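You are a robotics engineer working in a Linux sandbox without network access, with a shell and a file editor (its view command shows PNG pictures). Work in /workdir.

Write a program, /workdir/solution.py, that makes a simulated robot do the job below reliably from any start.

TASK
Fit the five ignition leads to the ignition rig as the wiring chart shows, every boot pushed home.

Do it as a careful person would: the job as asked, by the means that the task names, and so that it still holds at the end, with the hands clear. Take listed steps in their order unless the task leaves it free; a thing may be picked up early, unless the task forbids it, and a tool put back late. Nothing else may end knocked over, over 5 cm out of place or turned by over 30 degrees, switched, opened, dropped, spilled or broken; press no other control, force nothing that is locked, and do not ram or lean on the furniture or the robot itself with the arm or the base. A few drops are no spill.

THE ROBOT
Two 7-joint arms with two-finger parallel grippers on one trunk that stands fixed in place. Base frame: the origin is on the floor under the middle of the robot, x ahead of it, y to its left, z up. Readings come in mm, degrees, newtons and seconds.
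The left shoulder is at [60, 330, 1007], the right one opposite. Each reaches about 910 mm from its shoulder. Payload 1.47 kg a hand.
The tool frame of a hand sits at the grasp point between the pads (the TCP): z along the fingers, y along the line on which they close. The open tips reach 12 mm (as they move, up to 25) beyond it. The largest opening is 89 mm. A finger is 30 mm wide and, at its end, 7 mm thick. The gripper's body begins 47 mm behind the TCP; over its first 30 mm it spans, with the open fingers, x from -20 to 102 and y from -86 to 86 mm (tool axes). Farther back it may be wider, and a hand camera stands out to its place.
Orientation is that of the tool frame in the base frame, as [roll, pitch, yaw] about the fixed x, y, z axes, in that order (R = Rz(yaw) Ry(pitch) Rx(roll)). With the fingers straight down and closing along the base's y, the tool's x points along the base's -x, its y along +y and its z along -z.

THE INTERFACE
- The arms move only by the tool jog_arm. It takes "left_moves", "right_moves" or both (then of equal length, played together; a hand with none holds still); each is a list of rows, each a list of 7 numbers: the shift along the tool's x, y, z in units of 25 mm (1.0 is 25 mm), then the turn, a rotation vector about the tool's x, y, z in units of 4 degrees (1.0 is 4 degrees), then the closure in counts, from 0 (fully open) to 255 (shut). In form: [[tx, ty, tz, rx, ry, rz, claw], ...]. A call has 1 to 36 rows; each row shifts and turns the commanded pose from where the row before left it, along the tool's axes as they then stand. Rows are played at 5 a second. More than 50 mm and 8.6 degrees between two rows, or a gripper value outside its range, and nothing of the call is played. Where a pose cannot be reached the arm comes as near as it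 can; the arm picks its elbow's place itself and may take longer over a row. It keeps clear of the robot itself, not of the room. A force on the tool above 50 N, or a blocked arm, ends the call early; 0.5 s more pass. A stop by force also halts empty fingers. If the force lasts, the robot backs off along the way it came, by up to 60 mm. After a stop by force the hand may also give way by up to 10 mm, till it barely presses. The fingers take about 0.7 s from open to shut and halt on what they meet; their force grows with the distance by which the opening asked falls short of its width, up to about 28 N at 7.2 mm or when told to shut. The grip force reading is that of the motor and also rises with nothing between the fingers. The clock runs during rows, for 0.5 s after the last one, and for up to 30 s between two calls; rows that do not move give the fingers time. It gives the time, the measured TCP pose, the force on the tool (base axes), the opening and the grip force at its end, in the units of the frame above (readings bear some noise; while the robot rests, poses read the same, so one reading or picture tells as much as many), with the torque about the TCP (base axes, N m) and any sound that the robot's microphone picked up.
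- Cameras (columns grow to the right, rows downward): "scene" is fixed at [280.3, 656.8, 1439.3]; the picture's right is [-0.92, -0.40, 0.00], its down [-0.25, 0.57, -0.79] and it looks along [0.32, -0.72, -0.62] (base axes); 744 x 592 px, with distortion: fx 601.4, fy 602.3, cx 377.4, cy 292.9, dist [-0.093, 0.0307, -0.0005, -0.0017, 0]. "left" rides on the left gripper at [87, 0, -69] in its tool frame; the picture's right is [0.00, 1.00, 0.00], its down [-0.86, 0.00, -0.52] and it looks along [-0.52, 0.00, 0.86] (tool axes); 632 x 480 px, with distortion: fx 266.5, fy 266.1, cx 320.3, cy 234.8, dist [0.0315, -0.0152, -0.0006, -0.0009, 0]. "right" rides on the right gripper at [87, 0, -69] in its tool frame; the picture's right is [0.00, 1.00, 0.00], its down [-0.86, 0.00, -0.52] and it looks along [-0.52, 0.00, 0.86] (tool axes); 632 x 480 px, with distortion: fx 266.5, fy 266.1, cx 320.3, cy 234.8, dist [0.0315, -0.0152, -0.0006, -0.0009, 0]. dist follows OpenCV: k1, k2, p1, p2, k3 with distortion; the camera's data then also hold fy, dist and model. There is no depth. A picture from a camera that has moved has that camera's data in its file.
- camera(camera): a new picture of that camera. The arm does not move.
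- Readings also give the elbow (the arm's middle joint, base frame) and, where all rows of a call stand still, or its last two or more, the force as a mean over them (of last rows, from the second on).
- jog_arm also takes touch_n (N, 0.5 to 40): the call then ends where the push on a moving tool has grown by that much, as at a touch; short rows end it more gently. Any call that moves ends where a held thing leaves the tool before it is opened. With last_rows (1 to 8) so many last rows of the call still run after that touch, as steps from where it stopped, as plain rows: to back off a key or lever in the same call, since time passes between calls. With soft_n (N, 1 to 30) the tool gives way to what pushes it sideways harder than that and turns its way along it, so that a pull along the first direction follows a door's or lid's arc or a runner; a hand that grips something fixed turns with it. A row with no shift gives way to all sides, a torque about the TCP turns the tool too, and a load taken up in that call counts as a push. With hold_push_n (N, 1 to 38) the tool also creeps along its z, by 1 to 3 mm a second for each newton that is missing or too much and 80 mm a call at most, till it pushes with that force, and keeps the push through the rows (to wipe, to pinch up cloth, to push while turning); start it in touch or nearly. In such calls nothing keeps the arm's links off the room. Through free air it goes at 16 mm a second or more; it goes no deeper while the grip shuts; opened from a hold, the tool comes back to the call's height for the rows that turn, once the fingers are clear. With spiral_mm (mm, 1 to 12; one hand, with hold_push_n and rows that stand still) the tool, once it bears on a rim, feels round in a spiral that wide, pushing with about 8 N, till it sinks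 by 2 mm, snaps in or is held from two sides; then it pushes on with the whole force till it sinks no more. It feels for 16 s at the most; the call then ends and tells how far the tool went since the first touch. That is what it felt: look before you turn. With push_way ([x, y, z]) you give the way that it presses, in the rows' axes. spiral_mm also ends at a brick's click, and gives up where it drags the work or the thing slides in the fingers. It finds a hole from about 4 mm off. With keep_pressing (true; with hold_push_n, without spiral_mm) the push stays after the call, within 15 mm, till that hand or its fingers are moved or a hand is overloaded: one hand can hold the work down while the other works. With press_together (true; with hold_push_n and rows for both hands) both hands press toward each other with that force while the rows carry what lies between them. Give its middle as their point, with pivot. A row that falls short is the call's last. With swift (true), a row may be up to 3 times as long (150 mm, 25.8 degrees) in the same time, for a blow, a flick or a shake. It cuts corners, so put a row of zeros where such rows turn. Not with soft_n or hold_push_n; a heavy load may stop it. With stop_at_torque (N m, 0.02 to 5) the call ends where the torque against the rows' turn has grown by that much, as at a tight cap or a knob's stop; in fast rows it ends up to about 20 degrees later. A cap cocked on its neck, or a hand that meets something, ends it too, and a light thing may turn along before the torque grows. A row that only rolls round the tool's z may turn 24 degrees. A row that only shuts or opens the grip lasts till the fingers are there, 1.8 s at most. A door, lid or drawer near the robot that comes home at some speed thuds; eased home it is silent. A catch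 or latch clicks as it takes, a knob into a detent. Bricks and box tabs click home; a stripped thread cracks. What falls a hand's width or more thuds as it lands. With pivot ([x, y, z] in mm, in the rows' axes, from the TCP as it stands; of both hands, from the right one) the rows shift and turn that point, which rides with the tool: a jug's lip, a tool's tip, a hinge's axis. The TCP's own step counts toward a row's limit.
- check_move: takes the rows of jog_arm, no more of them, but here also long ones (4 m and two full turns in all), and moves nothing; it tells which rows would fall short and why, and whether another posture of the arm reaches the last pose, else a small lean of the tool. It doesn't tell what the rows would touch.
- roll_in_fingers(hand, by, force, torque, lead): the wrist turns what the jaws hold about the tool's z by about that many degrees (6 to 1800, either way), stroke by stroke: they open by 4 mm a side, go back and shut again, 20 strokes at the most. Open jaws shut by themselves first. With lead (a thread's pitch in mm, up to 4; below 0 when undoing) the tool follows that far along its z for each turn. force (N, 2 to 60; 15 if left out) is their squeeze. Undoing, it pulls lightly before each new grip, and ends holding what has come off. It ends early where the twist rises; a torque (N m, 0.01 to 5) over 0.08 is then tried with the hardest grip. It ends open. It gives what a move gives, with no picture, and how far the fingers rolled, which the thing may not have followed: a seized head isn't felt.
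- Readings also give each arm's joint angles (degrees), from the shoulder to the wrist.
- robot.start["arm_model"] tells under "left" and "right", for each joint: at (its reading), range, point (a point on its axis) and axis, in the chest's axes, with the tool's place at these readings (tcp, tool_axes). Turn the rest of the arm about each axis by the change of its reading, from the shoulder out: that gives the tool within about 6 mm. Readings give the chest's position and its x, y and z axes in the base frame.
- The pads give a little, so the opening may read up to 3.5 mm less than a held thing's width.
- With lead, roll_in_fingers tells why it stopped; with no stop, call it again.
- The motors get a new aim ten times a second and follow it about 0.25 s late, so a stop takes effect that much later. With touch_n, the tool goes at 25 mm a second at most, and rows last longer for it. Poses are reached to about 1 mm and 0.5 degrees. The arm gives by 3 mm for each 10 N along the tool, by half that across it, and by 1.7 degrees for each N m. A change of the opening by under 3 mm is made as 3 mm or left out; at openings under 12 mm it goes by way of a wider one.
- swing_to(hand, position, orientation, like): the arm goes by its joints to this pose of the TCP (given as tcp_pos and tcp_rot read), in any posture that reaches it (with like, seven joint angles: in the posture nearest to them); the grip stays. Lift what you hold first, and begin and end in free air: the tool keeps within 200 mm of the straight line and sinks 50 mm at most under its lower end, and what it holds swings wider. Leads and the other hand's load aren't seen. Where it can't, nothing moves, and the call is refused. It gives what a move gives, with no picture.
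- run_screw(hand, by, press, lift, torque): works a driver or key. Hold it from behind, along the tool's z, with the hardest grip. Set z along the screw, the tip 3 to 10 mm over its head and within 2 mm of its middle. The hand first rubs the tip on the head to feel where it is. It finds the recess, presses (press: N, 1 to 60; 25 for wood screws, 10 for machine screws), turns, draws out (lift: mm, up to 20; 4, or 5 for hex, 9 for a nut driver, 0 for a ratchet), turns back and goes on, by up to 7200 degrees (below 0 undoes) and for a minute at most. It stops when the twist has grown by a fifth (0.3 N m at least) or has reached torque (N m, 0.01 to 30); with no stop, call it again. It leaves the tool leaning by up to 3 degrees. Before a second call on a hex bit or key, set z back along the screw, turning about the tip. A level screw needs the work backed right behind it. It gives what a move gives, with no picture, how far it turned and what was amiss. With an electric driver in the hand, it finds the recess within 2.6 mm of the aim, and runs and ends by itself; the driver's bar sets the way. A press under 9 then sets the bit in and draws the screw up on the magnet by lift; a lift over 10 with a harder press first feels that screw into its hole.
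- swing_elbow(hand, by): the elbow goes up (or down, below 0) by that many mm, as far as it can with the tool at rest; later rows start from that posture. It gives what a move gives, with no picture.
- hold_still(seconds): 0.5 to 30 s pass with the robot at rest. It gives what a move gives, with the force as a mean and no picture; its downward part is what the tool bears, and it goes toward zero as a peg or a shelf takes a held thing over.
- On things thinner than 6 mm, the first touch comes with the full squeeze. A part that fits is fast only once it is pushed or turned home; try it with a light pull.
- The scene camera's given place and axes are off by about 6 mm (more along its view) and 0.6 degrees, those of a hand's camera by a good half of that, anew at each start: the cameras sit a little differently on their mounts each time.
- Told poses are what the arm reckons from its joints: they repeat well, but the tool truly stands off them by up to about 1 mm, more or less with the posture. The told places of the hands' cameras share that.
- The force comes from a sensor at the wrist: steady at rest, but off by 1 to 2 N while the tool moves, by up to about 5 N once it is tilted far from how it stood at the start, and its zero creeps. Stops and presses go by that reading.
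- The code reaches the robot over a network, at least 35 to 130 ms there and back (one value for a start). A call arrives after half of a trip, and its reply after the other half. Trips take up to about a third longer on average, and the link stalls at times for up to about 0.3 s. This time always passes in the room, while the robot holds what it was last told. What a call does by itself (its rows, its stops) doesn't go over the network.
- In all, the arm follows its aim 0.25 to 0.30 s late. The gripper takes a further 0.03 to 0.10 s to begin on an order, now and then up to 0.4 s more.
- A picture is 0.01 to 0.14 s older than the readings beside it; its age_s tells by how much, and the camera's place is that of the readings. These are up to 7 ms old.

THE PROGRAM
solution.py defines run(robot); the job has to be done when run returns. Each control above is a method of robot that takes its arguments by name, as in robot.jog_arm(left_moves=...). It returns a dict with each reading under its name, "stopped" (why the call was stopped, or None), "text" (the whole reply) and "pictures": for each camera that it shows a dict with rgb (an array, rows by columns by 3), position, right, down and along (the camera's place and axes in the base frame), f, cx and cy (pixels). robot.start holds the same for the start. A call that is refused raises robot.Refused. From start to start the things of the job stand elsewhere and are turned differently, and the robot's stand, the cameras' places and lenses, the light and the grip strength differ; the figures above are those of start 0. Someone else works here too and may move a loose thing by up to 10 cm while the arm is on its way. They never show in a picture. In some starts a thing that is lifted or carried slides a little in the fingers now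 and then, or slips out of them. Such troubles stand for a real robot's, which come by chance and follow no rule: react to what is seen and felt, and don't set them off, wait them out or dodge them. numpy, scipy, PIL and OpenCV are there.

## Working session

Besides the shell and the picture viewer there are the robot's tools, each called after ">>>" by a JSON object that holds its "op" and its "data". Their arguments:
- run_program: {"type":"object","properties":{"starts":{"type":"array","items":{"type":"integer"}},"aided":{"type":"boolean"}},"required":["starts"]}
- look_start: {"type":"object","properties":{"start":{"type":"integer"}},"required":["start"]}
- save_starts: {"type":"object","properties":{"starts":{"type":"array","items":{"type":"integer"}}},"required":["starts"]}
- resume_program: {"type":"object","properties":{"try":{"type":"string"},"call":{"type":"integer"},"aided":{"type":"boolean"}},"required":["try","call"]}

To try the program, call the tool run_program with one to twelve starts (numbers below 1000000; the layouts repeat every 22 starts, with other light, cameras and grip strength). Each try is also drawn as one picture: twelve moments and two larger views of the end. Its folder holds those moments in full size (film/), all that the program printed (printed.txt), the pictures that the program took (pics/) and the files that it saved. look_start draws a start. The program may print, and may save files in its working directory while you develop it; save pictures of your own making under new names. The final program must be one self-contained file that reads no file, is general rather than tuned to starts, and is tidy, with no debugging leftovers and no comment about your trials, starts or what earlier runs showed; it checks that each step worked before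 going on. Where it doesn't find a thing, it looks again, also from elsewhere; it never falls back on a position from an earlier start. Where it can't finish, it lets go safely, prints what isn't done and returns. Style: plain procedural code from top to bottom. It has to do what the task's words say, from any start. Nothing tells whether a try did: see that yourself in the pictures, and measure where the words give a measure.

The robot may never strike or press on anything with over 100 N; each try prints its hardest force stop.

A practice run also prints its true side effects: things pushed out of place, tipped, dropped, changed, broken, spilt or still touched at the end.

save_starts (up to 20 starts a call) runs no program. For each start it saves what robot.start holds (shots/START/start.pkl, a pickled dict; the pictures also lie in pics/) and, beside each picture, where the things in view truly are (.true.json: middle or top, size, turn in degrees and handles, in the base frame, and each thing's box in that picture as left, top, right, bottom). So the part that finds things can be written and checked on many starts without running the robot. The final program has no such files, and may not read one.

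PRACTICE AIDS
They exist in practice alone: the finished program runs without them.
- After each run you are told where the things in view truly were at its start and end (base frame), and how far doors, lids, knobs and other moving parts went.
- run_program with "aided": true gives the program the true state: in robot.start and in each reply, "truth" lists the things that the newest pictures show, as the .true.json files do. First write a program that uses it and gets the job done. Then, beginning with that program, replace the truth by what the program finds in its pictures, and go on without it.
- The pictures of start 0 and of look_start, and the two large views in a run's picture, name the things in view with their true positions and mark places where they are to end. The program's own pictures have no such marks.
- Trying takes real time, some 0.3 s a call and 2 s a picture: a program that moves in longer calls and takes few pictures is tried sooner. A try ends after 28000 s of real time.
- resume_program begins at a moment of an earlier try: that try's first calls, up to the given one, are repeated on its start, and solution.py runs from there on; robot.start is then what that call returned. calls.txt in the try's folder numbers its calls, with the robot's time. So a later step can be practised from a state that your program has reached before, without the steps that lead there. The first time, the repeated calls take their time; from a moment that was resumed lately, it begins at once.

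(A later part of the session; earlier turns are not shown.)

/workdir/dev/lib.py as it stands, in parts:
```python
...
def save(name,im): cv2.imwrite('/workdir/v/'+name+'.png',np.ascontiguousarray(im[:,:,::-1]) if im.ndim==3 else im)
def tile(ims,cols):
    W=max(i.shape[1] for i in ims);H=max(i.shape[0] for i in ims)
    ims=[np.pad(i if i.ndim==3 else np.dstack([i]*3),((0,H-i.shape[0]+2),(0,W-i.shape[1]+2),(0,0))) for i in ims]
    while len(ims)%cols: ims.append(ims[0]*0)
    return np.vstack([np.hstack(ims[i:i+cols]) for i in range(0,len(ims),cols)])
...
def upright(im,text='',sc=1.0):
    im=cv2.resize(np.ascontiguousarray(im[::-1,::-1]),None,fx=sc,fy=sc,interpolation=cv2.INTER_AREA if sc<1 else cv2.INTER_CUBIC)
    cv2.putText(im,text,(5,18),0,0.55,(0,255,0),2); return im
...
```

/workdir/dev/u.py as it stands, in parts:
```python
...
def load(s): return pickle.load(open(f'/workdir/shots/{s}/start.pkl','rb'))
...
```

```bash
cd /workdir && cat src/i_hands.py src/j_run.py src/z_dev.py build.sh
```

```text
# ---------------------------------------------------------------- taking and laying down

def sight_boot(view, expected):
    """The expected boot as this view shows it, and the clutter round it."""
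    shares = bench_map([view])
    boots = find_boots(shares)
    for boot in boots:
        if (boot.kind == expected.kind and length(boot.centre - expected.centre) < 16.0
                and abs(wrap(boot.heading - expected.heading)) < 30.0):
            return boot, clutter_map(shares, boots)
    raise Setback("a boot is no longer where it was seen")


def hover(job, hand, grasp):
    place, axes = grasp.pose
    move(job, {hand: (place - 60.0 * axes[:, 2], axes)}, rest=1)
    return look(job, hand)


def aim_at_boot(job, hand, grasp, socket):
    """Look closely at a boot from two sides and choose the grasp anew."""
    boot = grasp.part
    roll = 26.0 * np.copysign(1.0, (boot.centre[0] + 190.0) * direction(boot.heading + 90.0)[0])
    try_move(job, {hand: pose_looking_at(boot.centre, tool_axes(boot.heading, -8.0, roll), 250.0)}, rest=1)
    side_view = look(job, hand)
    boot, _ = sight_boot(side_view, boot)
    near_view = hover(job, hand, grasp_on(boot, grasp.along, grasp.lean, grasp.roll))
    boot, clutter = sight_boot(near_view, boot)
    boot, quality = refine_boot([side_view, near_view], boot)
    log_truth(job, 'quality %.2f' % quality, boot)  #DEV
    if boot.centre[2] < BENCH + boot.kind.radius + 2.0:
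        boot.centre[2], boot.pitch = BENCH + boot.kind.radius, 0.0
    return best_grasp(job, hand, boot, clutter, socket) if quality > 0.45 else None


def aim_at_cable(job, hand, grasp):
    """Look closely at a piece of cable and choose the grasp anew."""
    piece, shares = grasp.part, bench_map([hover(job, hand, grasp)])
    places = piece.centre + np.arange(-6.0, 7.0)[:, None] * direction(piece.heading + 90.0)
    seen = patch_mean(shares[..., CHANNEL[piece.colour]], places, piece.heading, np.arange(-10.0, 11.0, 2.0), np.arange(-4.0, 5.0))
    piece.centre = places[seen.argmax()]
    return best_grasp(job, hand, piece, clutter_map(shares, [])) if seen.max() > 0.5 else None


def close_on(job, hand, grasp):
    """Come down on a part along the fingers and grip it."""
    (place, axes), radius = grasp.pose, grasp.part.kind.radius
    job.opening[hand] = grasp.opening
    move(job, {hand: (place - 28.0 * axes[:, 2], axes)}, step=20.0, rest=1)
    if not try_move(job, {hand: grasp.pose}, step=3.0, touch_n=3.0):
        if (place - pose_of(job, hand)[0]) @ axes[:, 2] > 2.5:
            raise Setback("a finger came down on something")
        nudge(job, hand, -0.8 * axes[:, 2])
    set_opening(job, hand, 0.0)
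    if not radius < job.reading[hand + "_width"] < 2 * radius + 1.5:
        set_opening(job, hand, grasp.opening)
        raise Setback("the fingers missed the lead")
    place, axes = pose_of(job, hand)
    grasp.offset = (grasp.part.centre - place) @ axes * [1.0, 0.0, 1.0]
    job.held[hand] = grasp


def pick(job, hand, grasp, socket=None):
    """Take a loose boot or a piece of cable off the bench. The place counts as a failure until that has worked."""
    job.failures.append(grasp.part.centre)
    grasp = aim_at_cable(job, hand, grasp) if grasp.part.kind == CABLE else aim_at_boot(job, hand, grasp, socket)
    if grasp is None:
        raise Setback("the lead does not lie free")
    close_on(job, hand, grasp)
    job.failures.pop()


def held_point(job, hand, along=0.0):
    """Where the point lies that is so far ahead of the held part's centre."""
    (place, axes), grasp = pose_of(job, hand), job.held[hand]
    return place + axes @ (grasp.offset + along * direction(180.0, grasp.lean))


def lift(job, hand, height=CARRY_HEIGHT):
    return shifted(pose_of(job, hand), (height - held_point(job, hand)[2]) * UP)


def release(job, hand, opening):
    del job.held[hand]
    set_opening(job, hand, opening)


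def lay_down(job, hand):
    """Lower the held part until it or the fingers touch, and let go."""
    grasp = job.held[hand]
    try_move(job, {hand: lift(job, hand, BENCH + grasp.part.kind.radius + 0.5)}, step=5.0, touch_n=3.0)
    release(job, hand, grasp.opening)


def carry_to(job, hand, spot):
    """Drag the held part to a spot on the bench, pointing outward, and lay it down."""
    try_move(job, {hand: lift(job, hand)}, step=5.0, touch_n=8.0)
    above = pose_holding(job.held[hand], spot * [1.0, 1.0, 0.0] + CARRY_HEIGHT * UP, 90.0 * SIDE[hand])
    if try_move(job, {hand: shifted(above, -25.0 * SIDE[hand] * LEFT)}, step=5.0, touch_n=8.0):
        try_move(job, {hand: shifted(above, -70.0 * UP)}, step=5.0, touch_n=5.0)
    lay_down(job, hand)


def put_away(job, hand):
    """Let go of the lead safely: where it is, if that is just over the bench, or else out in the open."""
    grasp = job.held[hand]
    if held_point(job, hand)[2] < BENCH + 35.0:
        return lay_down(job, hand)
    if grasp.part.kind != CABLE:
        nudge(job, hand, -np.clip(held_point(job, hand, grasp.part.kind.tip)[0] + 15.0, 0.0, 40.0) * AHEAD, step=2.0)
    carry_to(job, hand, spot_aside(job, hand, grasp.part.colour))


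# ---------------------------------------------------------------- plugging in

def push_home(job, hand, socket):
    """Push the held boot on, giving way sideways, until it snaps in. True if it did."""
    tip, unloaded = job.held[hand].part.kind.tip, force_on(job, hand)
    nudge(job, hand, (5.0 - min(held_point(job, hand, tip)[0], 5.0)) * AHEAD, step=1.5, touch_n=5.0)
    for _ in range(20):
        force, depth = force_on(job, hand) - unloaded, held_point(job, hand, tip)[0]
        log('      push', round(depth, 1), force)  #DEV
        if "snap" in job.reading["text"] or -force[0] > (38.0 if depth > 4.0 else 14.0):
            break
        nudge(job, hand, np.array([2.0, 0.1 * force[1], 0.2 * force[2]]))
    snapped = "snap" in job.reading["text"]
    if snapped:
        job.snapped.add(socket)
    for _ in range(4):
        if (force_on(job, hand) - unloaded)[0] < -3.0:
            nudge(job, hand, (force_on(job, hand) - unloaded) / 5.0)
    return snapped


def insert(job, hand, socket):
    """Bring the held boot before its socket and push it home. If it meets the rim, try higher and lower."""
    grasp = job.held[hand]
    home = home_pose(job, hand, grasp, socket)
    before = shifted(home, (grasp.part.kind.front - grasp.part.kind.tip - 4.0) * AHEAD)
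    move(job, {hand: shifted(before, CARRY_HEIGHT * UP - 6.0 * AHEAD)}, step=25.0)
    move(job, {hand: shifted(before, -6.0 * AHEAD)}, step=5.0, rest=1, touch_n=6.0)
    log_held(job, hand, 'before')  #DEV
    job.seated.add(socket)
    for rise in (0.0, -3.0, 3.0, -6.0, 6.0):
        move(job, {hand: shifted(before, rise * UP)}, step=3.0, rest=1, touch_n=15.0)
        if push_home(job, hand, socket):
            log('   INSERT', socket, rise, pose_of(job, hand)[0] - home[0], force_on(job, hand))  #DEV
            release(job, hand, grasp.opening - 3.0)
            withdraw(job, hand)
            return
        log('   MISSED', socket, rise); log_held(job, hand, 'missed')  #DEV
        move(job, {hand: shifted(before, rise * UP)}, step=3.0)
    job.seated.remove(socket)
    raise Setback(f"the boot did not go into socket {socket}")


def take_seated(job, hand, socket, colour, out=0.0):
    """Grip the boot that sits in a socket, standing out by so much."""
    kind = kind_for(socket)
    boot = SimpleNamespace(kind=kind, colour=colour, centre=mouth(socket) - (kind.front + out) * AHEAD, heading=0.0, pitch=0.0)
    for lean in (0.0, 10.0, 20.0):
        grasp = grasp_on(boot, kind.grip - 1.0, lean, 0.0)
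        home = home_pose(job, hand, grasp, socket)
        if home:
            grasp.pose, grasp.opening = shifted(home, -out * AHEAD), grasp.opening - 1.0
            job.opening[hand] = grasp.opening
            move(job, {hand: shifted(grasp.pose, -70.0 * home[1][:, 2])})
            close_on(job, hand, grasp)
            return
    raise Setback(f"the boot in socket {socket} is out of reach")


def goes_taut(job, colour, sockets):
    """Draw the two ends apart, held or seated: only the ends of one and the same lead stop that."""
    def tail(hand):
        kind = kind_for(sockets[hand])
        return held_point(job, hand, kind.tail) if hand in job.held else mouth(sockets[hand]) + (kind.tail - kind.front) * AHEAD

    hand, other = HANDS if "left" in job.held else HANDS[::-1]
    if other not in job.held:
        move(job, {hand: lift(job, hand)}, step=5.0, touch_n=8.0)
        heading = 102.0 * SIDE[hand]
        spot = tail(other) + (CABLE_LENGTH[colour] - 25.0) * direction(heading) + CARRY_HEIGHT * UP
        move(job, {hand: pose_holding(job.held[hand], spot, heading)}, step=5.0, touch_n=6.0)
    apart, unloaded = tail(hand) - tail(other), force_on(job, hand)
    nudge(job, hand, (CABLE_LENGTH[colour] + 10.0 - length(apart)) * unit(apart), step=1.5, touch_n=4.0)
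    log('   TAUT', colour, round(length(apart), 1), round(length(tail(hand) - tail(other)), 1), force_on(job, hand) - unloaded)  #DEV
    return (unloaded - force_on(job, hand)) @ unit(apart) > 1.0


def fit_lead(job, colour, sockets, grasps):
    """Take the loose ends of a lead, make sure that they belong together, and plug them in."""
    for hand, grasp in grasps.items():
        pick(job, hand, grasp, sockets[hand])
    move(job, {hand: shifted(pose_of(job, hand), 20.0 * UP - 2.0 * SIDE[hand] * LEFT) for hand in grasps}, step=10.0)
    if not goes_taut(job, colour, sockets):
        if len(grasps) == 2:
            job.wrong_pairs.append(np.array([held_point(job, hand) - 20.0 * UP for hand in HANDS]))
        raise Setback("two boots turned out not to belong to one lead")
    move(job, {hand: shifted(lift(job, hand), -25.0 * SIDE[hand] * LEFT) for hand in grasps}, step=20.0)
    if len(grasps) == 2:
        near = mouth(sockets["right"]) + CARRY_HEIGHT * UP
        move(job, {"right": pose_holding(job.held["right"], near - 70.0 * AHEAD, 0.0),
                   "left": pose_holding(job.held["left"], near + [-125.0, 0.55 * CABLE_LENGTH[colour] + 80.0, 0.0], 45.0)}, step=25.0)
    for hand in sorted(grasps, reverse=True):
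        insert(job, hand, sockets[hand])


# ---------------------------------------------------------------- the job

def loose_leads(job, views):
    """The leads that have a boot lying on the bench."""
    shares = bench_map(views)
    boots = [boot for boot in find_boots(shares)
             if not (boot.centre[0] > -50.0 and abs(direction(boot.heading)[0]) > 0.85
                     and any(abs(boot.centre[1] - SOCKETS[socket]) < 35.0 for socket in job.seated))]
    job.clutter = clutter_map(shares, boots)
    return pair_up(shares, boots, job.wrong_pairs)


def start_lead(job, colour, sockets, leads):
    """Fit a loose lead of this colour, the nearest to the rig first, or else drag one to where it can be taken."""
    shifts = []
    for lead in sorted((lead for lead in leads if lead.colour == colour), key=lambda lead: -lead.path[:, 0].mean()):
        grasps = {hand: best_grasp(job, hand, boot, job.clutter, sockets[hand]) for hand, boot in lead.ends.items()}
        ready = {hand: grasp for hand, grasp in grasps.items() if grasp and not failures_at(job, grasp.part)}
        if len(ready) == 2:
            return fit_lead(job, colour, sockets, ready)
        shifts += shifts_of(job, lead, ready, job.clutter)
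    if not shifts:
        raise Setback(f"no {colour} lead can be taken")
    cost, hand, grasp, goal = min(shifts, key=lambda shift: shift[0])
    log('   SHIFT', round(cost, 1), hand, grasp.part.kind.radius, grasp.part.centre, grasp.along, grasp.lean, grasp.roll, '->', goal)  #DEV
    pick(job, hand, grasp)
    carry_to(job, hand, goal)


def finish_lead(job, colour, sockets, leads):
    """Fit the loose end of a lead whose other end is in. If that keeps failing, unplug the lead and lay it out afresh."""
    other, hand = HANDS if sockets["left"] in job.seated else HANDS[::-1]
    job.tries[sockets[hand]] += 1
    for boot in [boot for lead in leads if lead.colour == colour and len(lead.ends) == 1 for boot in lead.ends.values()]:
        if boot.kind == kind_for(sockets[hand]) and job.tries[sockets[hand]] <= 4:
            grasp = best_grasp(job, hand, boot, job.clutter, sockets[hand])
            if grasp and not failures_at(job, boot):
                return fit_lead(job, colour, sockets, {hand: grasp})
            grasp = best_grasp(job, hand, boot, job.clutter)
            if grasp and failures_at(job, boot) < 2:
                pick(job, hand, grasp)
                return carry_to(job, hand, spot_aside(job, hand, colour))
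    log('   UNPLUG', sockets[other])  #DEV
    take_seated(job, other, sockets[other], colour)
    job.snapped.discard(sockets[other])
    job.tries[sockets[hand]] = 0
    put_away(job, other)


def next_step(job, plan):
    """Look at everything and do the next thing that is needed. False if nothing is left to do."""
    views = survey(job)
    for colour, sockets in plan:
        for hand, socket in sockets.items():
            out = standing_out(views, socket) if socket in job.seated else None
            if socket in job.seated: log('   OUT', socket, out)  #DEV
            if out is None:
                job.seated.discard(socket)
                job.snapped.discard(socket)
            elif (out > 2.0 or socket not in job.snapped) and job.pushes[socket] < 2:
                job.pushes[socket] += 1
                take_seated(job, hand, socket, colour, max(out, 0.0))
                push_home(job, hand, socket)
                release(job, hand, job.held[hand].opening - 2.0)
                return True
    for colour, sockets in plan:
        fitted = len(job.seated & set(sockets.values()))
        if fitted < 2:
            leads = loose_leads(job, views)
            log('STEP', colour, sockets, fitted); log_leads(job, leads)  #DEV
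            (finish_lead if fitted else start_lead)(job, colour, sockets, leads)
            return True
    return False


def let_go(job):
    while job.held:
        hand = min(job.held)
        try:
            put_away(job, hand)
        except Setback:
            continue


def run(robot):
    job = SimpleNamespace(robot=robot, reading=robot.start, rig=(FIRST_GUESS, np.eye(3)), held={}, seated=set(), snapped=set(),
                          opening={hand: FULL_OPENING for hand in HANDS}, camera_error={hand: np.zeros(6) for hand in HANDS},
                          clutter=None, failures=[], wrong_pairs=[], tries=Counter(), pushes=Counter())
    calibrate(job, find_rig(job))
    wiring = sorted(read_chart(job), key=lambda pair: SOCKETS[pair[1]])
    plan = [("blue", {"left": "middle", "right": "coil"})] + [("red", {"left": cylinder, "right": tower}) for tower, cylinder in wiring]
    for step in range(25):
        try:
            if not next_step(job, plan):
                break
        except Setback as setback:
            log('SETBACK', setback); job.notes = getattr(job, 'notes', []) + [str(setback)[:40]]  #DEV
            let_go(job)
    print(step, 'steps; missing', sorted(set(SOCKETS) - job.snapped), getattr(job, 'notes', ''))  #DEV


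def log(*a):
    with open('log.txt', 'a') as f:
        with np.printoptions(precision=1, suppress=True, linewidth=200):
            print(*a, file=f)


def callers(depth, count=4):
    import sys
    f = sys._getframe(depth); names = []
    while f is not None and len(names) < count:
        if f.f_code.co_name not in ('play', 'try_move', 'move', 'nudge', '<module>', '<listcomp>', 'take_picture', 'look'):
            names.append(f.f_code.co_name)
        f = f.f_back
    return names


def trace(job, rows, options):
    r = job.reading
    job.calls = getattr(job, 'calls', 0) + 1
    extra = [l[:200] for l in r['text'].split('\n') if not l.startswith(('t:', 'left_', 'right_', 'chest', 'stopped')) and 'joints allow' not in l]
    parts = []
    for hand in rows:
        p, a = pose_of(job, hand)
        e = Rotation.from_matrix(a @ np.diag([-1., 1, -1])).as_euler('ZXY', degrees=True)
        parts += [hand[0].upper(), p, np.array([e[0], -e[2], e[1]]), 'F', force_on(job, hand), 'w', r[hand + '_width'], 'J', np.rint(r[hand + '_joint angles']).astype(int)]
    log('  #%d' % job.calls, r['t'], callers(2, 1)[0], *parts, (r['stopped'] or '')[11:90], extra or '')


def keep(job, hand, reply):
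    import pickle
    job.count = getattr(job, 'count', 0) + 1
    job.calls = getattr(job, 'calls', 0) + 1
    names = callers(2)
    p = dict(reply['pictures'][hand]); p['rgb'] = cv2.imencode('.png', p['rgb'])[1]
    pickle.dump(dict(cam=hand, picture=p, truth=reply.get('truth'), reading={k: v for k, v in job.reading.items() if k not in ('pictures', 'truth')},
                     error=job.camera_error[hand], rig=job.rig, held=dict(job.held), seated=sorted(job.seated),
                     tag=' '.join(names)), open('snap%03d.pkl' % job.count, 'wb'))
    log('  #%d pic' % job.calls, job.count, hand, names[:2])
    job.truth = reply.get('truth')
    return reply['pictures'][hand]


def true_boot(job, near):
    t = job.truth
    if not t:
        return None
    t = t['things'] if isinstance(t, dict) else t
    boots = [dict(b, c=relative(job.rig, (np.array(b['centre'], float), np.eye(3)))[0]) for b in t if 'boot' in b['name']]
    return min(boots, key=lambda b: length(b['c'] - near)) if boots else None


def log_truth(job, tag, boot):
    b = true_boot(job, boot.centre)
    if b:
        log('   TRUTH', tag, boot.kind.radius, 'est', boot.centre, round(boot.heading, 1), round(boot.pitch, 1), 'err(along,across,z)',
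            (boot.centre - b['c']) @ turn_about_z(boot.heading), 'yaw', b['yaw'], 'tilt', b['tilt'])


def log_held(job, hand, tag):
    take_picture(job, hand)
    place, axes = pose_of(job, hand)
    g = job.held[hand]
    b = true_boot(job, place + axes @ g.offset)
    if b:
        log('   HELD', tag, hand, 'assumed', g.offset, g.lean, 'true-assumed', (b['c'] - place) @ axes - g.offset, 'yaw', b['yaw'], 'tilt', b['tilt'])


def log_leads(job, leads):
    for lead in leads:
        log('   LEAD', lead.colour, round(lead.cost), *[(h[0], b.centre[:2].round().tolist(), int(b.heading)) for h, b in lead.ends.items()])
#!/bin/bash
cd /workdir
if [ "$1" = final ]; then
  cat src/[a-y]_*.py | grep -v '#DEV' > solution.py
else
  cat src/[a-y]_*.py src/z_dev.py $2 > solution.py
fi
python -m py_compile solution.py && wc -l solution.py
```

```bash
cd /workdir && cat dev/lib.py dev/surveys.py dev/sumlog.sh dev/t21.py; ls runs/014_start53 | head -20; ls runs/014_start53/film | head -20; ls shots | head -30
```

```text
import sys,glob,pickle,os,time
sys.path.insert(0,'/workdir/dev')
import numpy as np,cv2
np.set_printoptions(precision=2,suppress=True,linewidth=170)
for _f in sorted(glob.glob('/workdir/src/[a-y]_*.py')):
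    exec(compile(open(_f).read(),_f,'exec'),globals())
def trace(*a,**k): pass
def log(*a): pass
def log_truth(*a,**k): pass
def rundir(run): return sorted(glob.glob(f'/workdir/runs/{run}'))[-1]
def snap(run,n): return _ld(f'{rundir(run)}/snap{n:03d}.pkl')
def _ld(f):
    r=pickle.load(open(f,'rb')); r['picture']['rgb']=cv2.imdecode(r['picture']['rgb'],1); r['file']=f
    if r['rig'] is None: r['rig']=(np.array([640.,-65,798]),0.)
    if np.ndim(r['rig'][1])==0: r['rig']=(r['rig'][0],turn_about_z(r['rig'][1]))
    v=r['view']=view_of(r['picture'],r['error'],r['rig']); v.shares=colour_shares(v.rgb,bench_colour(v))
    t=r.get('truth'); r['things']=(t['things'] if isinstance(t,dict) else t) or []
    for t in r['things']:
        if 'centre' in t: t['c']=relative(r['rig'],(np.array(t['centre'],float),np.eye(3)))[0]
    return r
def snaps(run,tag=''):
    return [_ld(f) for f in sorted(glob.glob(rundir(run)+'/snap*.pkl')) if tag in pickle.load(open(f,'rb'))['tag']]
def save(name,im): cv2.imwrite('/workdir/v/'+name+'.png',np.ascontiguousarray(im[:,:,::-1]) if im.ndim==3 else im)
def tile(ims,cols):
    W=max(i.shape[1] for i in ims);H=max(i.shape[0] for i in ims)
    ims=[np.pad(i if i.ndim==3 else np.dstack([i]*3),((0,H-i.shape[0]+2),(0,W-i.shape[1]+2),(0,0))) for i in ims]
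    while len(ims)%cols: ims.append(ims[0]*0)
    return np.vstack([np.hstack(ims[i:i+cols]) for i in range(0,len(ims),cols)])
def layout_dir(L):
    return [d for d in sorted(glob.glob(f'/workdir/runs/*_start{44+L}')) if os.path.basename(d)[:3] in ('009','010','011')][0].split('/')[-1]
def truth_boots(ss):
    return list({tuple(t['centre']):t for s in ss for t in s['things'] if 'boot' in t['name']}.values())
def rgb_map(views):
    P=grid(MAP_X,MAP_Y,[MAP_HEIGHT]); best=np.full(P.shape[:2],1e9); im=np.zeros(P.shape,np.uint8)
    for v in views:
        d=np.where(in_picture(v,P,2),length(P-v.place),2e9); m=d<best; best[m]=d[m]
        im[m]=np.clip(sample(v.rgb,project(v,P))[m]/bench_colour(v)*170,0,255)
    return im
def px(p): return (int(round(p[1]-MAP_Y[0])),int(round(p[0]-MAP_X[0])))
PAL=[(0,255,0),(255,255,0),(0,255,255),(255,0,255),(255,255,255),(0,0,0),(255,140,0),(120,0,255),(0,120,0),(0,0,120)]
def draw_leads(im,leads):
    for l,c in zip(leads,PAL*2):
        cv2.polylines(im,[np.array([px(p) for p in l.path])],False,c,2)
        for b in l.ends.values(): cv2.line(im,px(tail_of(b)),px(point_on(b,b.kind.tip)),c,3); cv2.circle(im,px(b.centre),5 if b.kind==LONG else 3,c,-1)
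    return im
def upright(im,text='',sc=1.0):
    im=cv2.resize(np.ascontiguousarray(im[::-1,::-1]),None,fx=sc,fy=sc,interpolation=cv2.INTER_AREA if sc<1 else cv2.INTER_CUBIC)
    cv2.putText(im,text,(5,18),0,0.55,(0,255,0),2); return im
lib_ld=_ld
from lib import *
run=sys.argv[1]; want=[int(a) for a in sys.argv[2:]]
fs=[f for f in sorted(glob.glob(rundir(run)+'/snap*.pkl')) if 'survey' in pickle.load(open(f,'rb'))['tag']]
ims=[]
for k in range(len(fs)//4):
    if want and k not in want: continue
    vs=[lib_ld(f)['view'] for f in fs[4*k:4*k+4]]
    ims.append(upright(rgb_map(vs),'step %d'%k,0.55))
save('m1',tile(ims,3))
#!/bin/bash
# usage: sumlog run
grep -E "^STEP|SETBACK|SHIFT|INSERT|MISSED|TAUT|UNPLUG|REFUSED" /workdir/runs/$1/log.txt | sed -E "s/\{'left': //; s/'right': //" | cut -c1-${2:-130}
from lib import *
run=sys.argv[1]; ims=[]
for n in sys.argv[3:]:
    if '-' in n:
        a,b=map(int,n.split('-')); vs=[snap(run,i)['view'] for i in range(a,b+1)]
        sh=bench_map(vs); leads=pair_up(sh,find_boots(sh),[])
        print([(l.colour,len(l.ends),round(l.cost)) for l in leads])
        im=rgb_map(vs); ims.append(upright(np.vstack([draw_leads(im.copy(),leads),im]),n,0.57))
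    else:
        s=snap(run,int(n)); ims.append(upright(s['view'].rgb,n+' '+s['cam']+' '+s['tag'][:20]))
save('m1',tile(ims,int(sys.argv[2])))
calls.txt
film
film.png
log.txt
pics
printed.txt
snap001.pkl
snap002.pkl
snap003.pkl
snap004.pkl
snap005.pkl
snap006.pkl
snap007.pkl
snap008.pkl
snap009.pkl
snap010.pkl
snap011.pkl
snap012.pkl
snap013.pkl
snap014.pkl
00_0s.png
01_46s.png
02_102s.png
03_147s.png
04_237s.png
05_376s.png
06_573s.png
07_746s.png
08_918s.png
09_1075s.png
10_1330s.png
11_1559s.png
0
1
10
11
12
13
14
15
16
17
18
19
2
20
21
22
23
24
25
26
27
28
29
3
30
31
32
33
34
35
```

```bash
cd /workdir && python dev/surveys.py 014_start57 && bash dev/sumlog.sh 014_start57 | cut -c1-170 | head -150
```

```text
STEP blue 'middle', 'coil'} 0
   SHIFT 3.0 left 8.0 [-100.   178.   -51.2] 8.0 0.0 0.0 -> [-230.   460.   -55.7]
STEP blue 'middle', 'coil'} 0
   SHIFT 5.9 left 8.0 [-234.   458.   -51.2] -10.0 0.0 0.0 -> [-120.   460.   -55.7]
STEP blue 'middle', 'coil'} 0
   SHIFT 6.0 left 8.0 [-116.   458.   -51.2] -10.0 0.0 0.0 -> [-210.   460.   -55.7]
STEP blue 'middle', 'coil'} 0
   SHIFT 5.3 left 8.0 [-210.   460.   -51.2] -10.0 0.0 0.0 -> [-90.  460.  -55.7]
STEP blue 'middle', 'coil'} 0
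   SHIFT 6.3 left 8.0 [-86.  458.  -51.2] -10.0 0.0 0.0 -> [-200.   460.   -55.7]
STEP blue 'middle', 'coil'} 0
   SHIFT 5.1 left 8.0 [-200.   458.   -51.2] -10.0 0.0 0.0 -> [-90.  460.  -55.7]
STEP blue 'middle', 'coil'} 0
   SHIFT 6.2 left 3.5 [-179.7  215.5  -55.7] 0.0 0.0 0.0 -> [-200.   260.   -55.7]
STEP blue 'middle', 'coil'} 0
   SHIFT 3.5 left 3.5 [-202.1  258.8  -55.7] 0.0 0.0 0.0 -> [-170.   280.   -55.7]
STEP blue 'middle', 'coil'} 0
   SHIFT 4.1 left 3.5 [-151.6  387.1  -55.7] 0.0 0.0 0.0 -> [-160.   420.   -55.7]
STEP blue 'middle', 'coil'} 0
   SHIFT 1.6 right 8.0 [-172.   240.   -51.2] -10.0 0.0 0.0 -> [-90.  120.  -55.7]
STEP blue 'middle', 'coil'} 0
   TAUT blue 272.4 278.5 [ 0.2 -2.9  0.3]
   INSERT coil 0.0 [ 0.7  0.1 -0.4] [-7.4  1.  -3.4]
   INSERT middle 0.0 [ 0.2  0.1 -0.3] [-2.2 -1.1 -3.8]
STEP red '4', 'C'} 0
   TAUT red 460.6 470.1 [-0.4 -3.   0.1]
   INSERT C 0.0 [0.  0.1 0.2] [-3.8  1.5 -2.1]
   MISSED 4 0.0
SETBACK stopped in row 11 (left hand): the force on the tool passed its limit at 50 N (the readings are from after the stop); the 
STEP red '4', 'C'} 1
   UNPLUG C
SETBACK a finger came down on something
STEP red '4', 'C'} 1
   UNPLUG C
SETBACK a finger came down on something
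STEP red '4', 'C'} 1
   TAUT red 406.8 466.6 [ 1.  -4.7 -0.8]
   INSERT 4 0.0 [ 2.2  0.1 -0. ] [-3.8 -0.8 -7.7]
STEP red '3', 'B'} 0
   TAUT red 423.1 463.8 [-0.3 -3.5 -0.3]
   INSERT B 0.0 [ 0.4 -0.2 -0.2] [-5.1  2.8 -2.7]
   INSERT 3 0.0 [ 1.4 -0.  -0.2] [-2.  -0.4 -4.5]
STEP red '2', 'D'} 0
   TAUT red 462.0 470.1 [ 0.5 -3.1  0. ]
   INSERT D 0.0 [-0.5  0.1  0.1] [-8.7  1.7 -3.1]
   INSERT 2 0.0 [1.9 0.3 0.3] [-2.  -0.5 -4.6]
STEP red '1', 'A'} 0
   SHIFT 2.5 right 8.0 [-226.    24.   -51.2] 8.0 0.0 0.0 -> [-110.    60.   -55.7]
SETBACK the lead does not lie free
STEP red '1', 'A'} 0
   SHIFT 4.5 right 8.0 [-226.    24.   -51.2] 8.0 0.0 0.0 -> [-110.    60.   -55.7]
STEP red '1', 'A'} 0
   SHIFT 5.2 left 3.5 [-137.2  174.6  -55.7] 0.0 0.0 0.0 -> [-120.   200.   -55.7]
SETBACK the lead does not lie free
STEP red '1', 'A'} 0
   SHIFT 7.4 left 9.0 [ 22.  558.  -50.2] -19.0 0.0 0.0 -> [-190.   440.   -55.7]
STEP red '1', 'A'} 0
   SHIFT 6.0 left 3.5 [-111.5   89.2  -55.7] 0.0 0.0 0.0 -> [-90.  180.  -55.7]
STEP red '1', 'A'} 0
   SHIFT 5.7 left 3.5 [-223.8  138.5  -55.7] 0.0 0.0 0.0 -> [-220.   180.   -55.7]
STEP red '1', 'A'} 0
   SHIFT 5.6 left 9.0 [-120.   418.   -50.2] -11.0 0.0 0.0 -> [-210.   440.   -55.7]
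STEP red '1', 'A'} 0
   SHIFT 8.0 left 9.0 [-200.   476.   -50.2] -11.0 0.0 0.0 -> [-220.  -160.   -55.7]
```

View /workdir/v/m1.png

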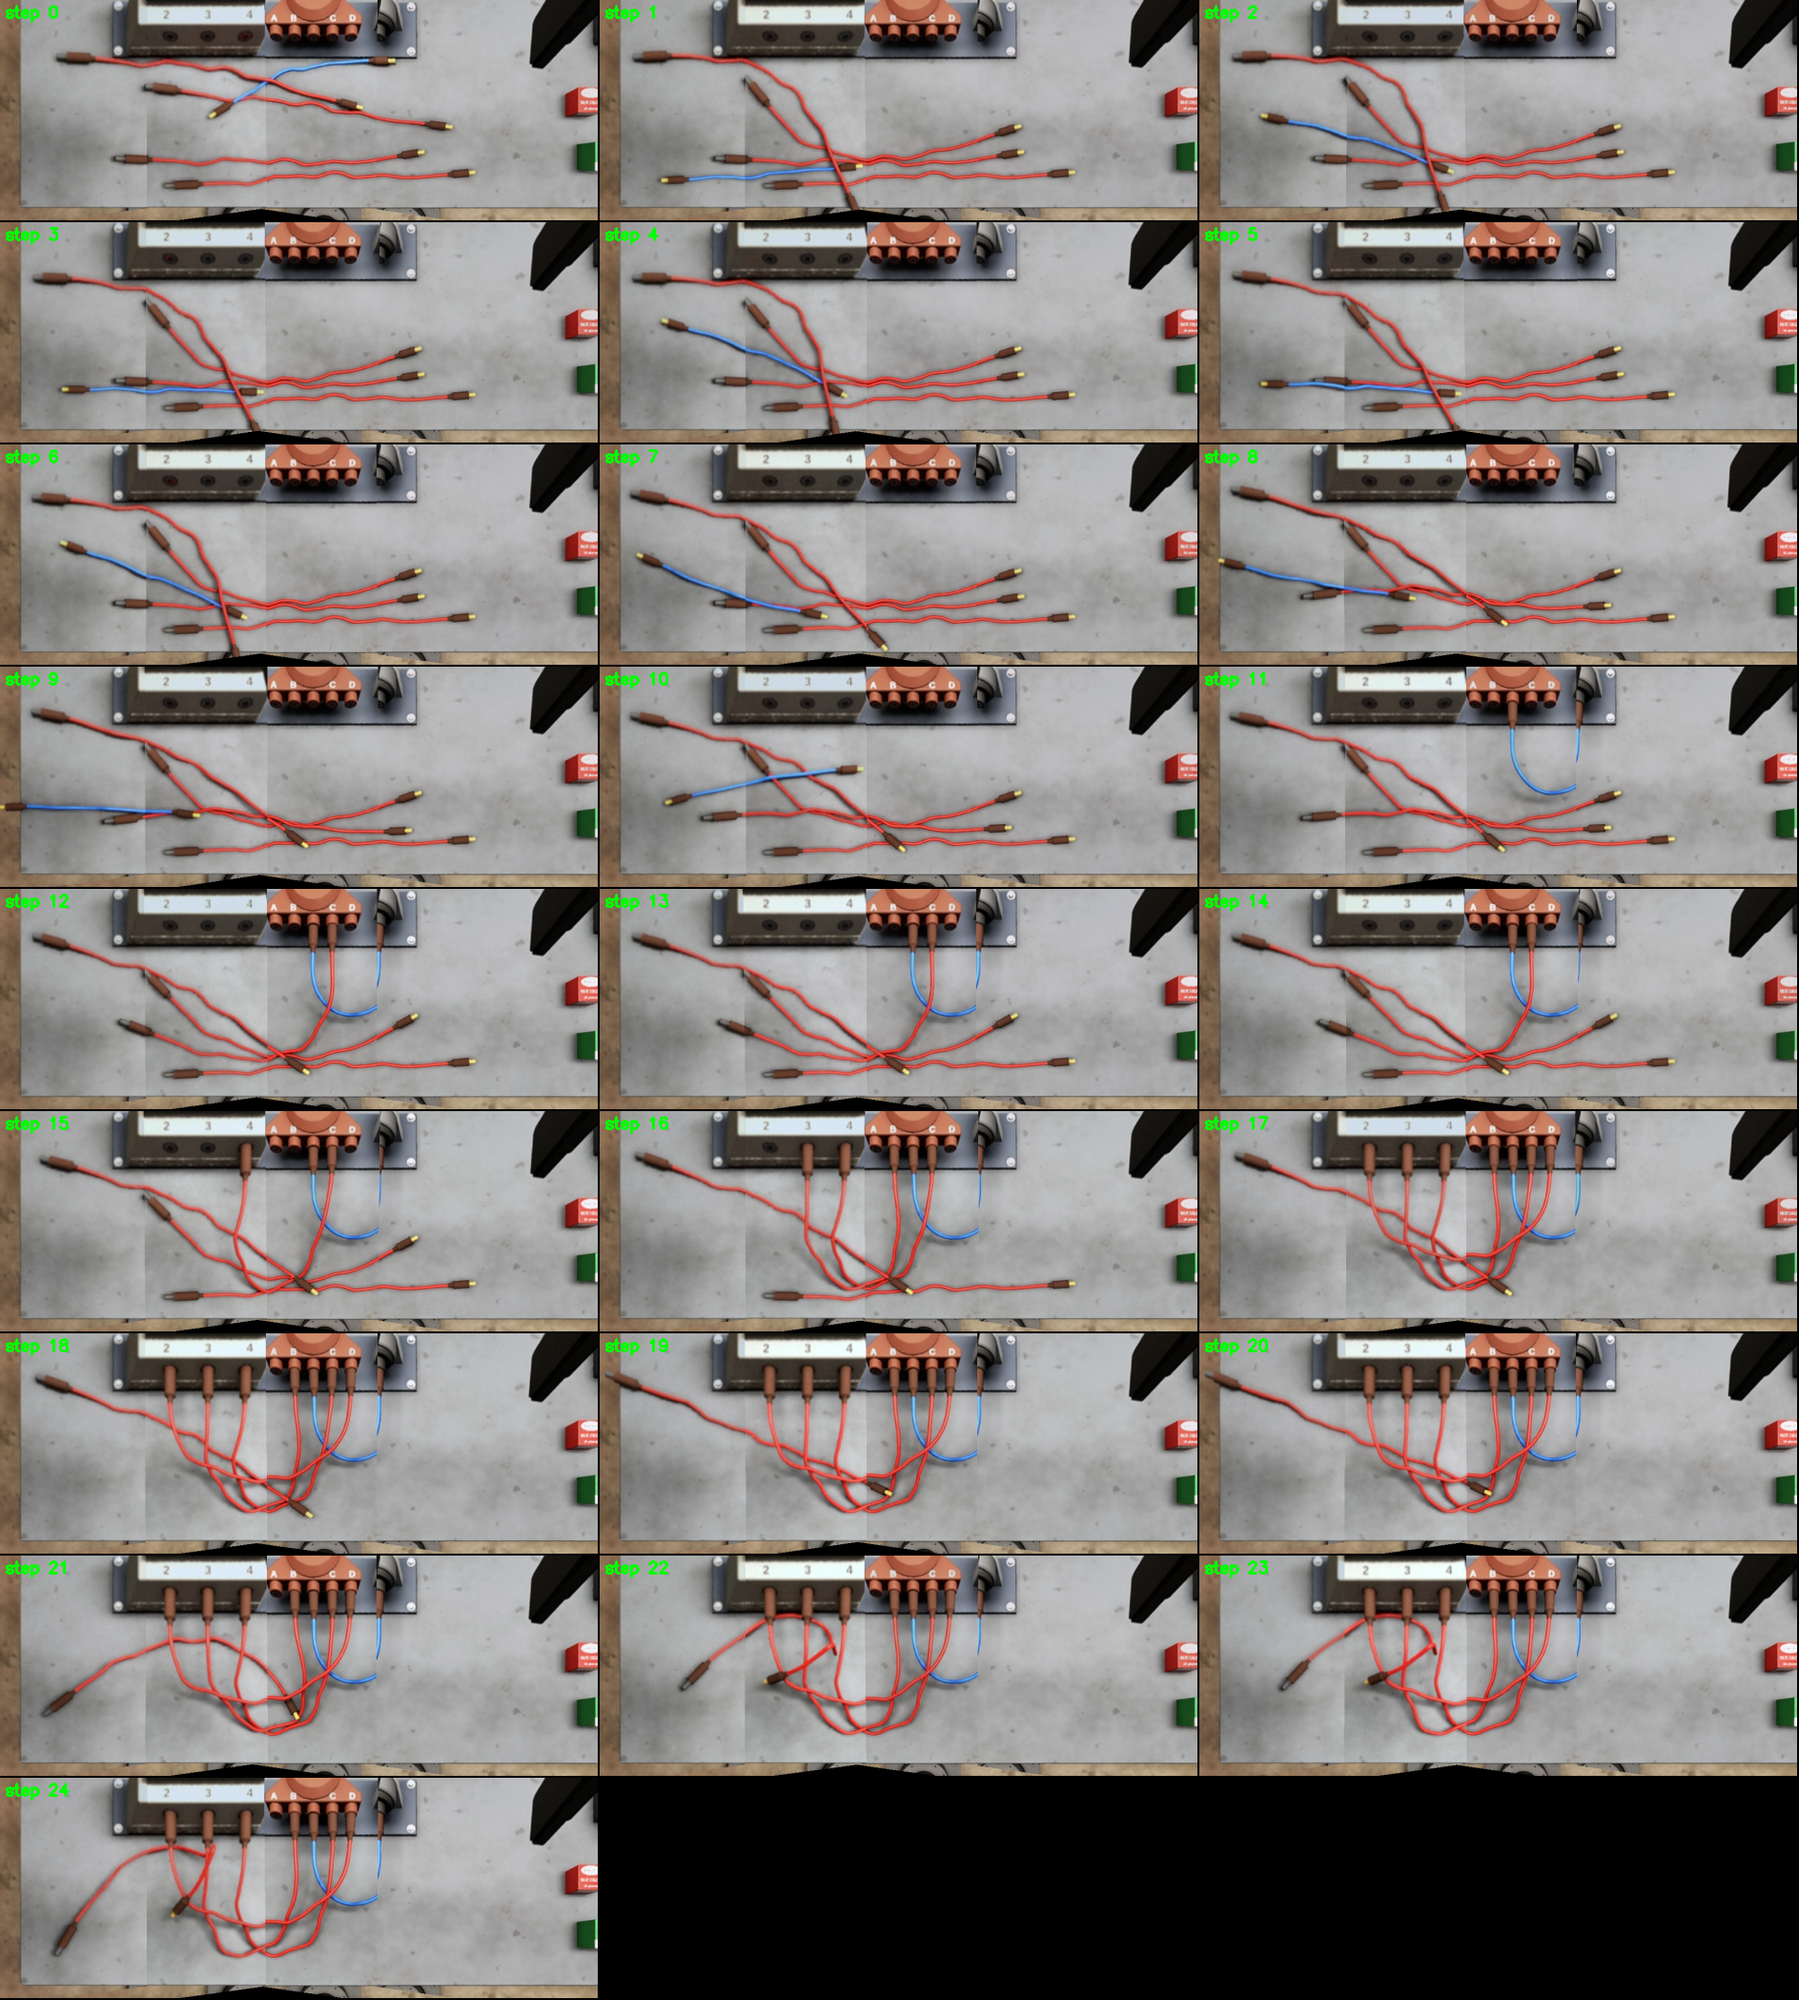

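View /workdir/runs/014_start57/film.png

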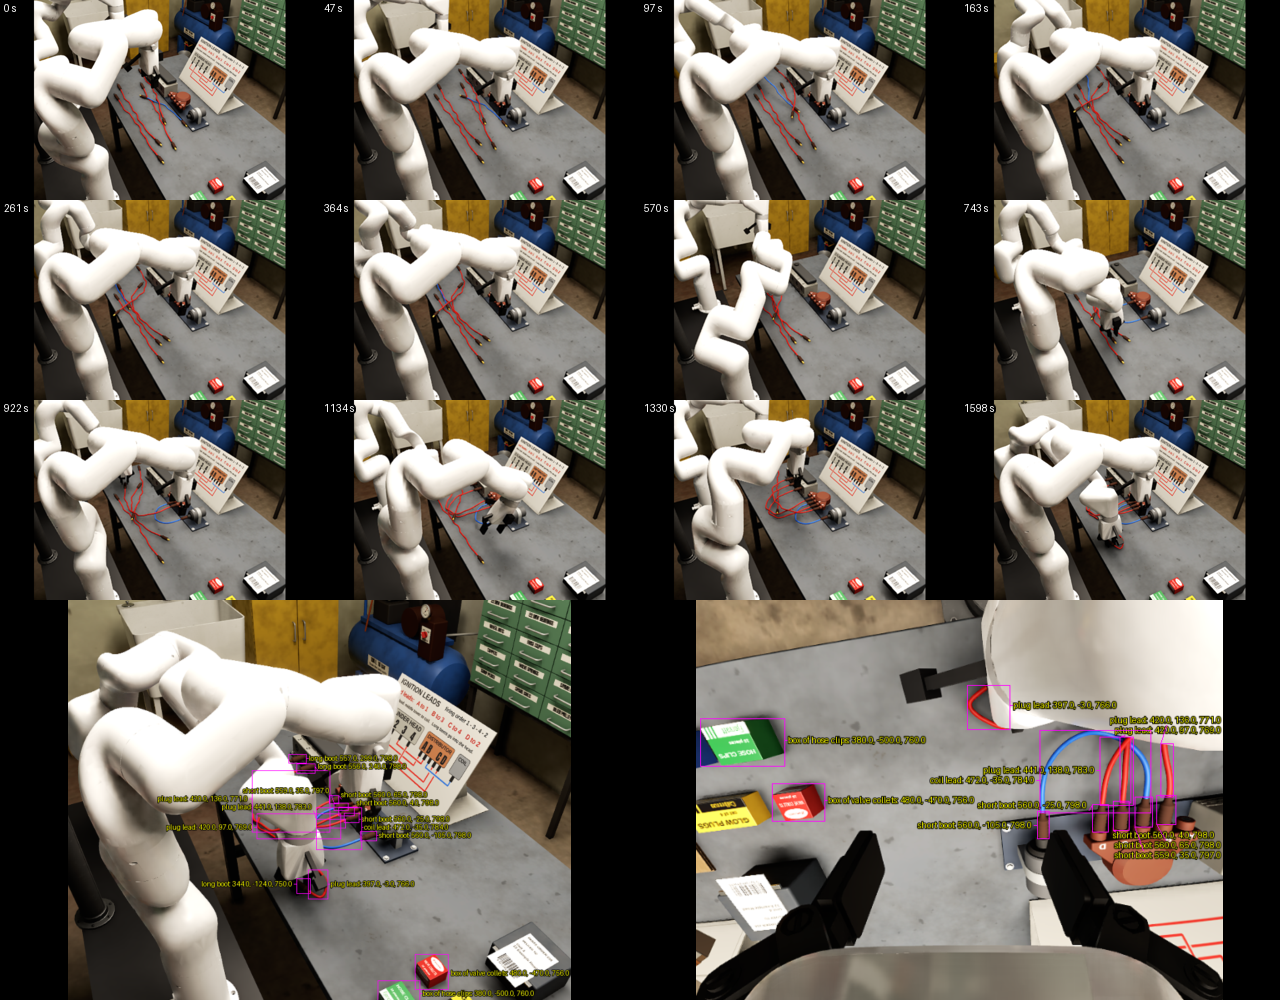

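```bash
cd /workdir && cat dev/t18.py; cat > dev/t23.py <<'E'
from lib import *
Ls=pickle.load(open('/workdir/dev/layouts.pkl','rb'))
print(type(Ls), type(Ls[0]))
ims=[]
for L in range(22):
    d=Ls[L]
    d=d if isinstance(d,dict) else vars(d)
    ims.append(upright(d['rgb'][:380,100:1120],'L%d rig %d %d'%(L,d['rig'][0][0],d['rig'][0][1]),0.6))
save('m1',tile(ims,3))
E
cd dev && python t23.py
```

```text
from lib import *
out={}
ims=[]
for L in range(22):
    ss=snaps(layout_dir(L),'survey'); views=[s['view'] for s in ss]
    sh=bench_map(views); boots=find_boots(sh); leads=pair_up(sh,boots,[])
    out[L]=dict(rig=ss[0]['rig'],shares=sh.astype(np.float16),leads=leads,rgb=rgb_map(views))
    im=draw_leads(out[L]['rgb'].copy(),leads)
    ims.append(upright(im,'%d x%d y%d'%(L,*ss[0]['rig'][0][:2]),0.55))
pickle.dump(out,open('/workdir/dev/layouts.pkl','wb'))
save('m3',tile(ims,3))
<class 'dict'> <class 'dict'>
```

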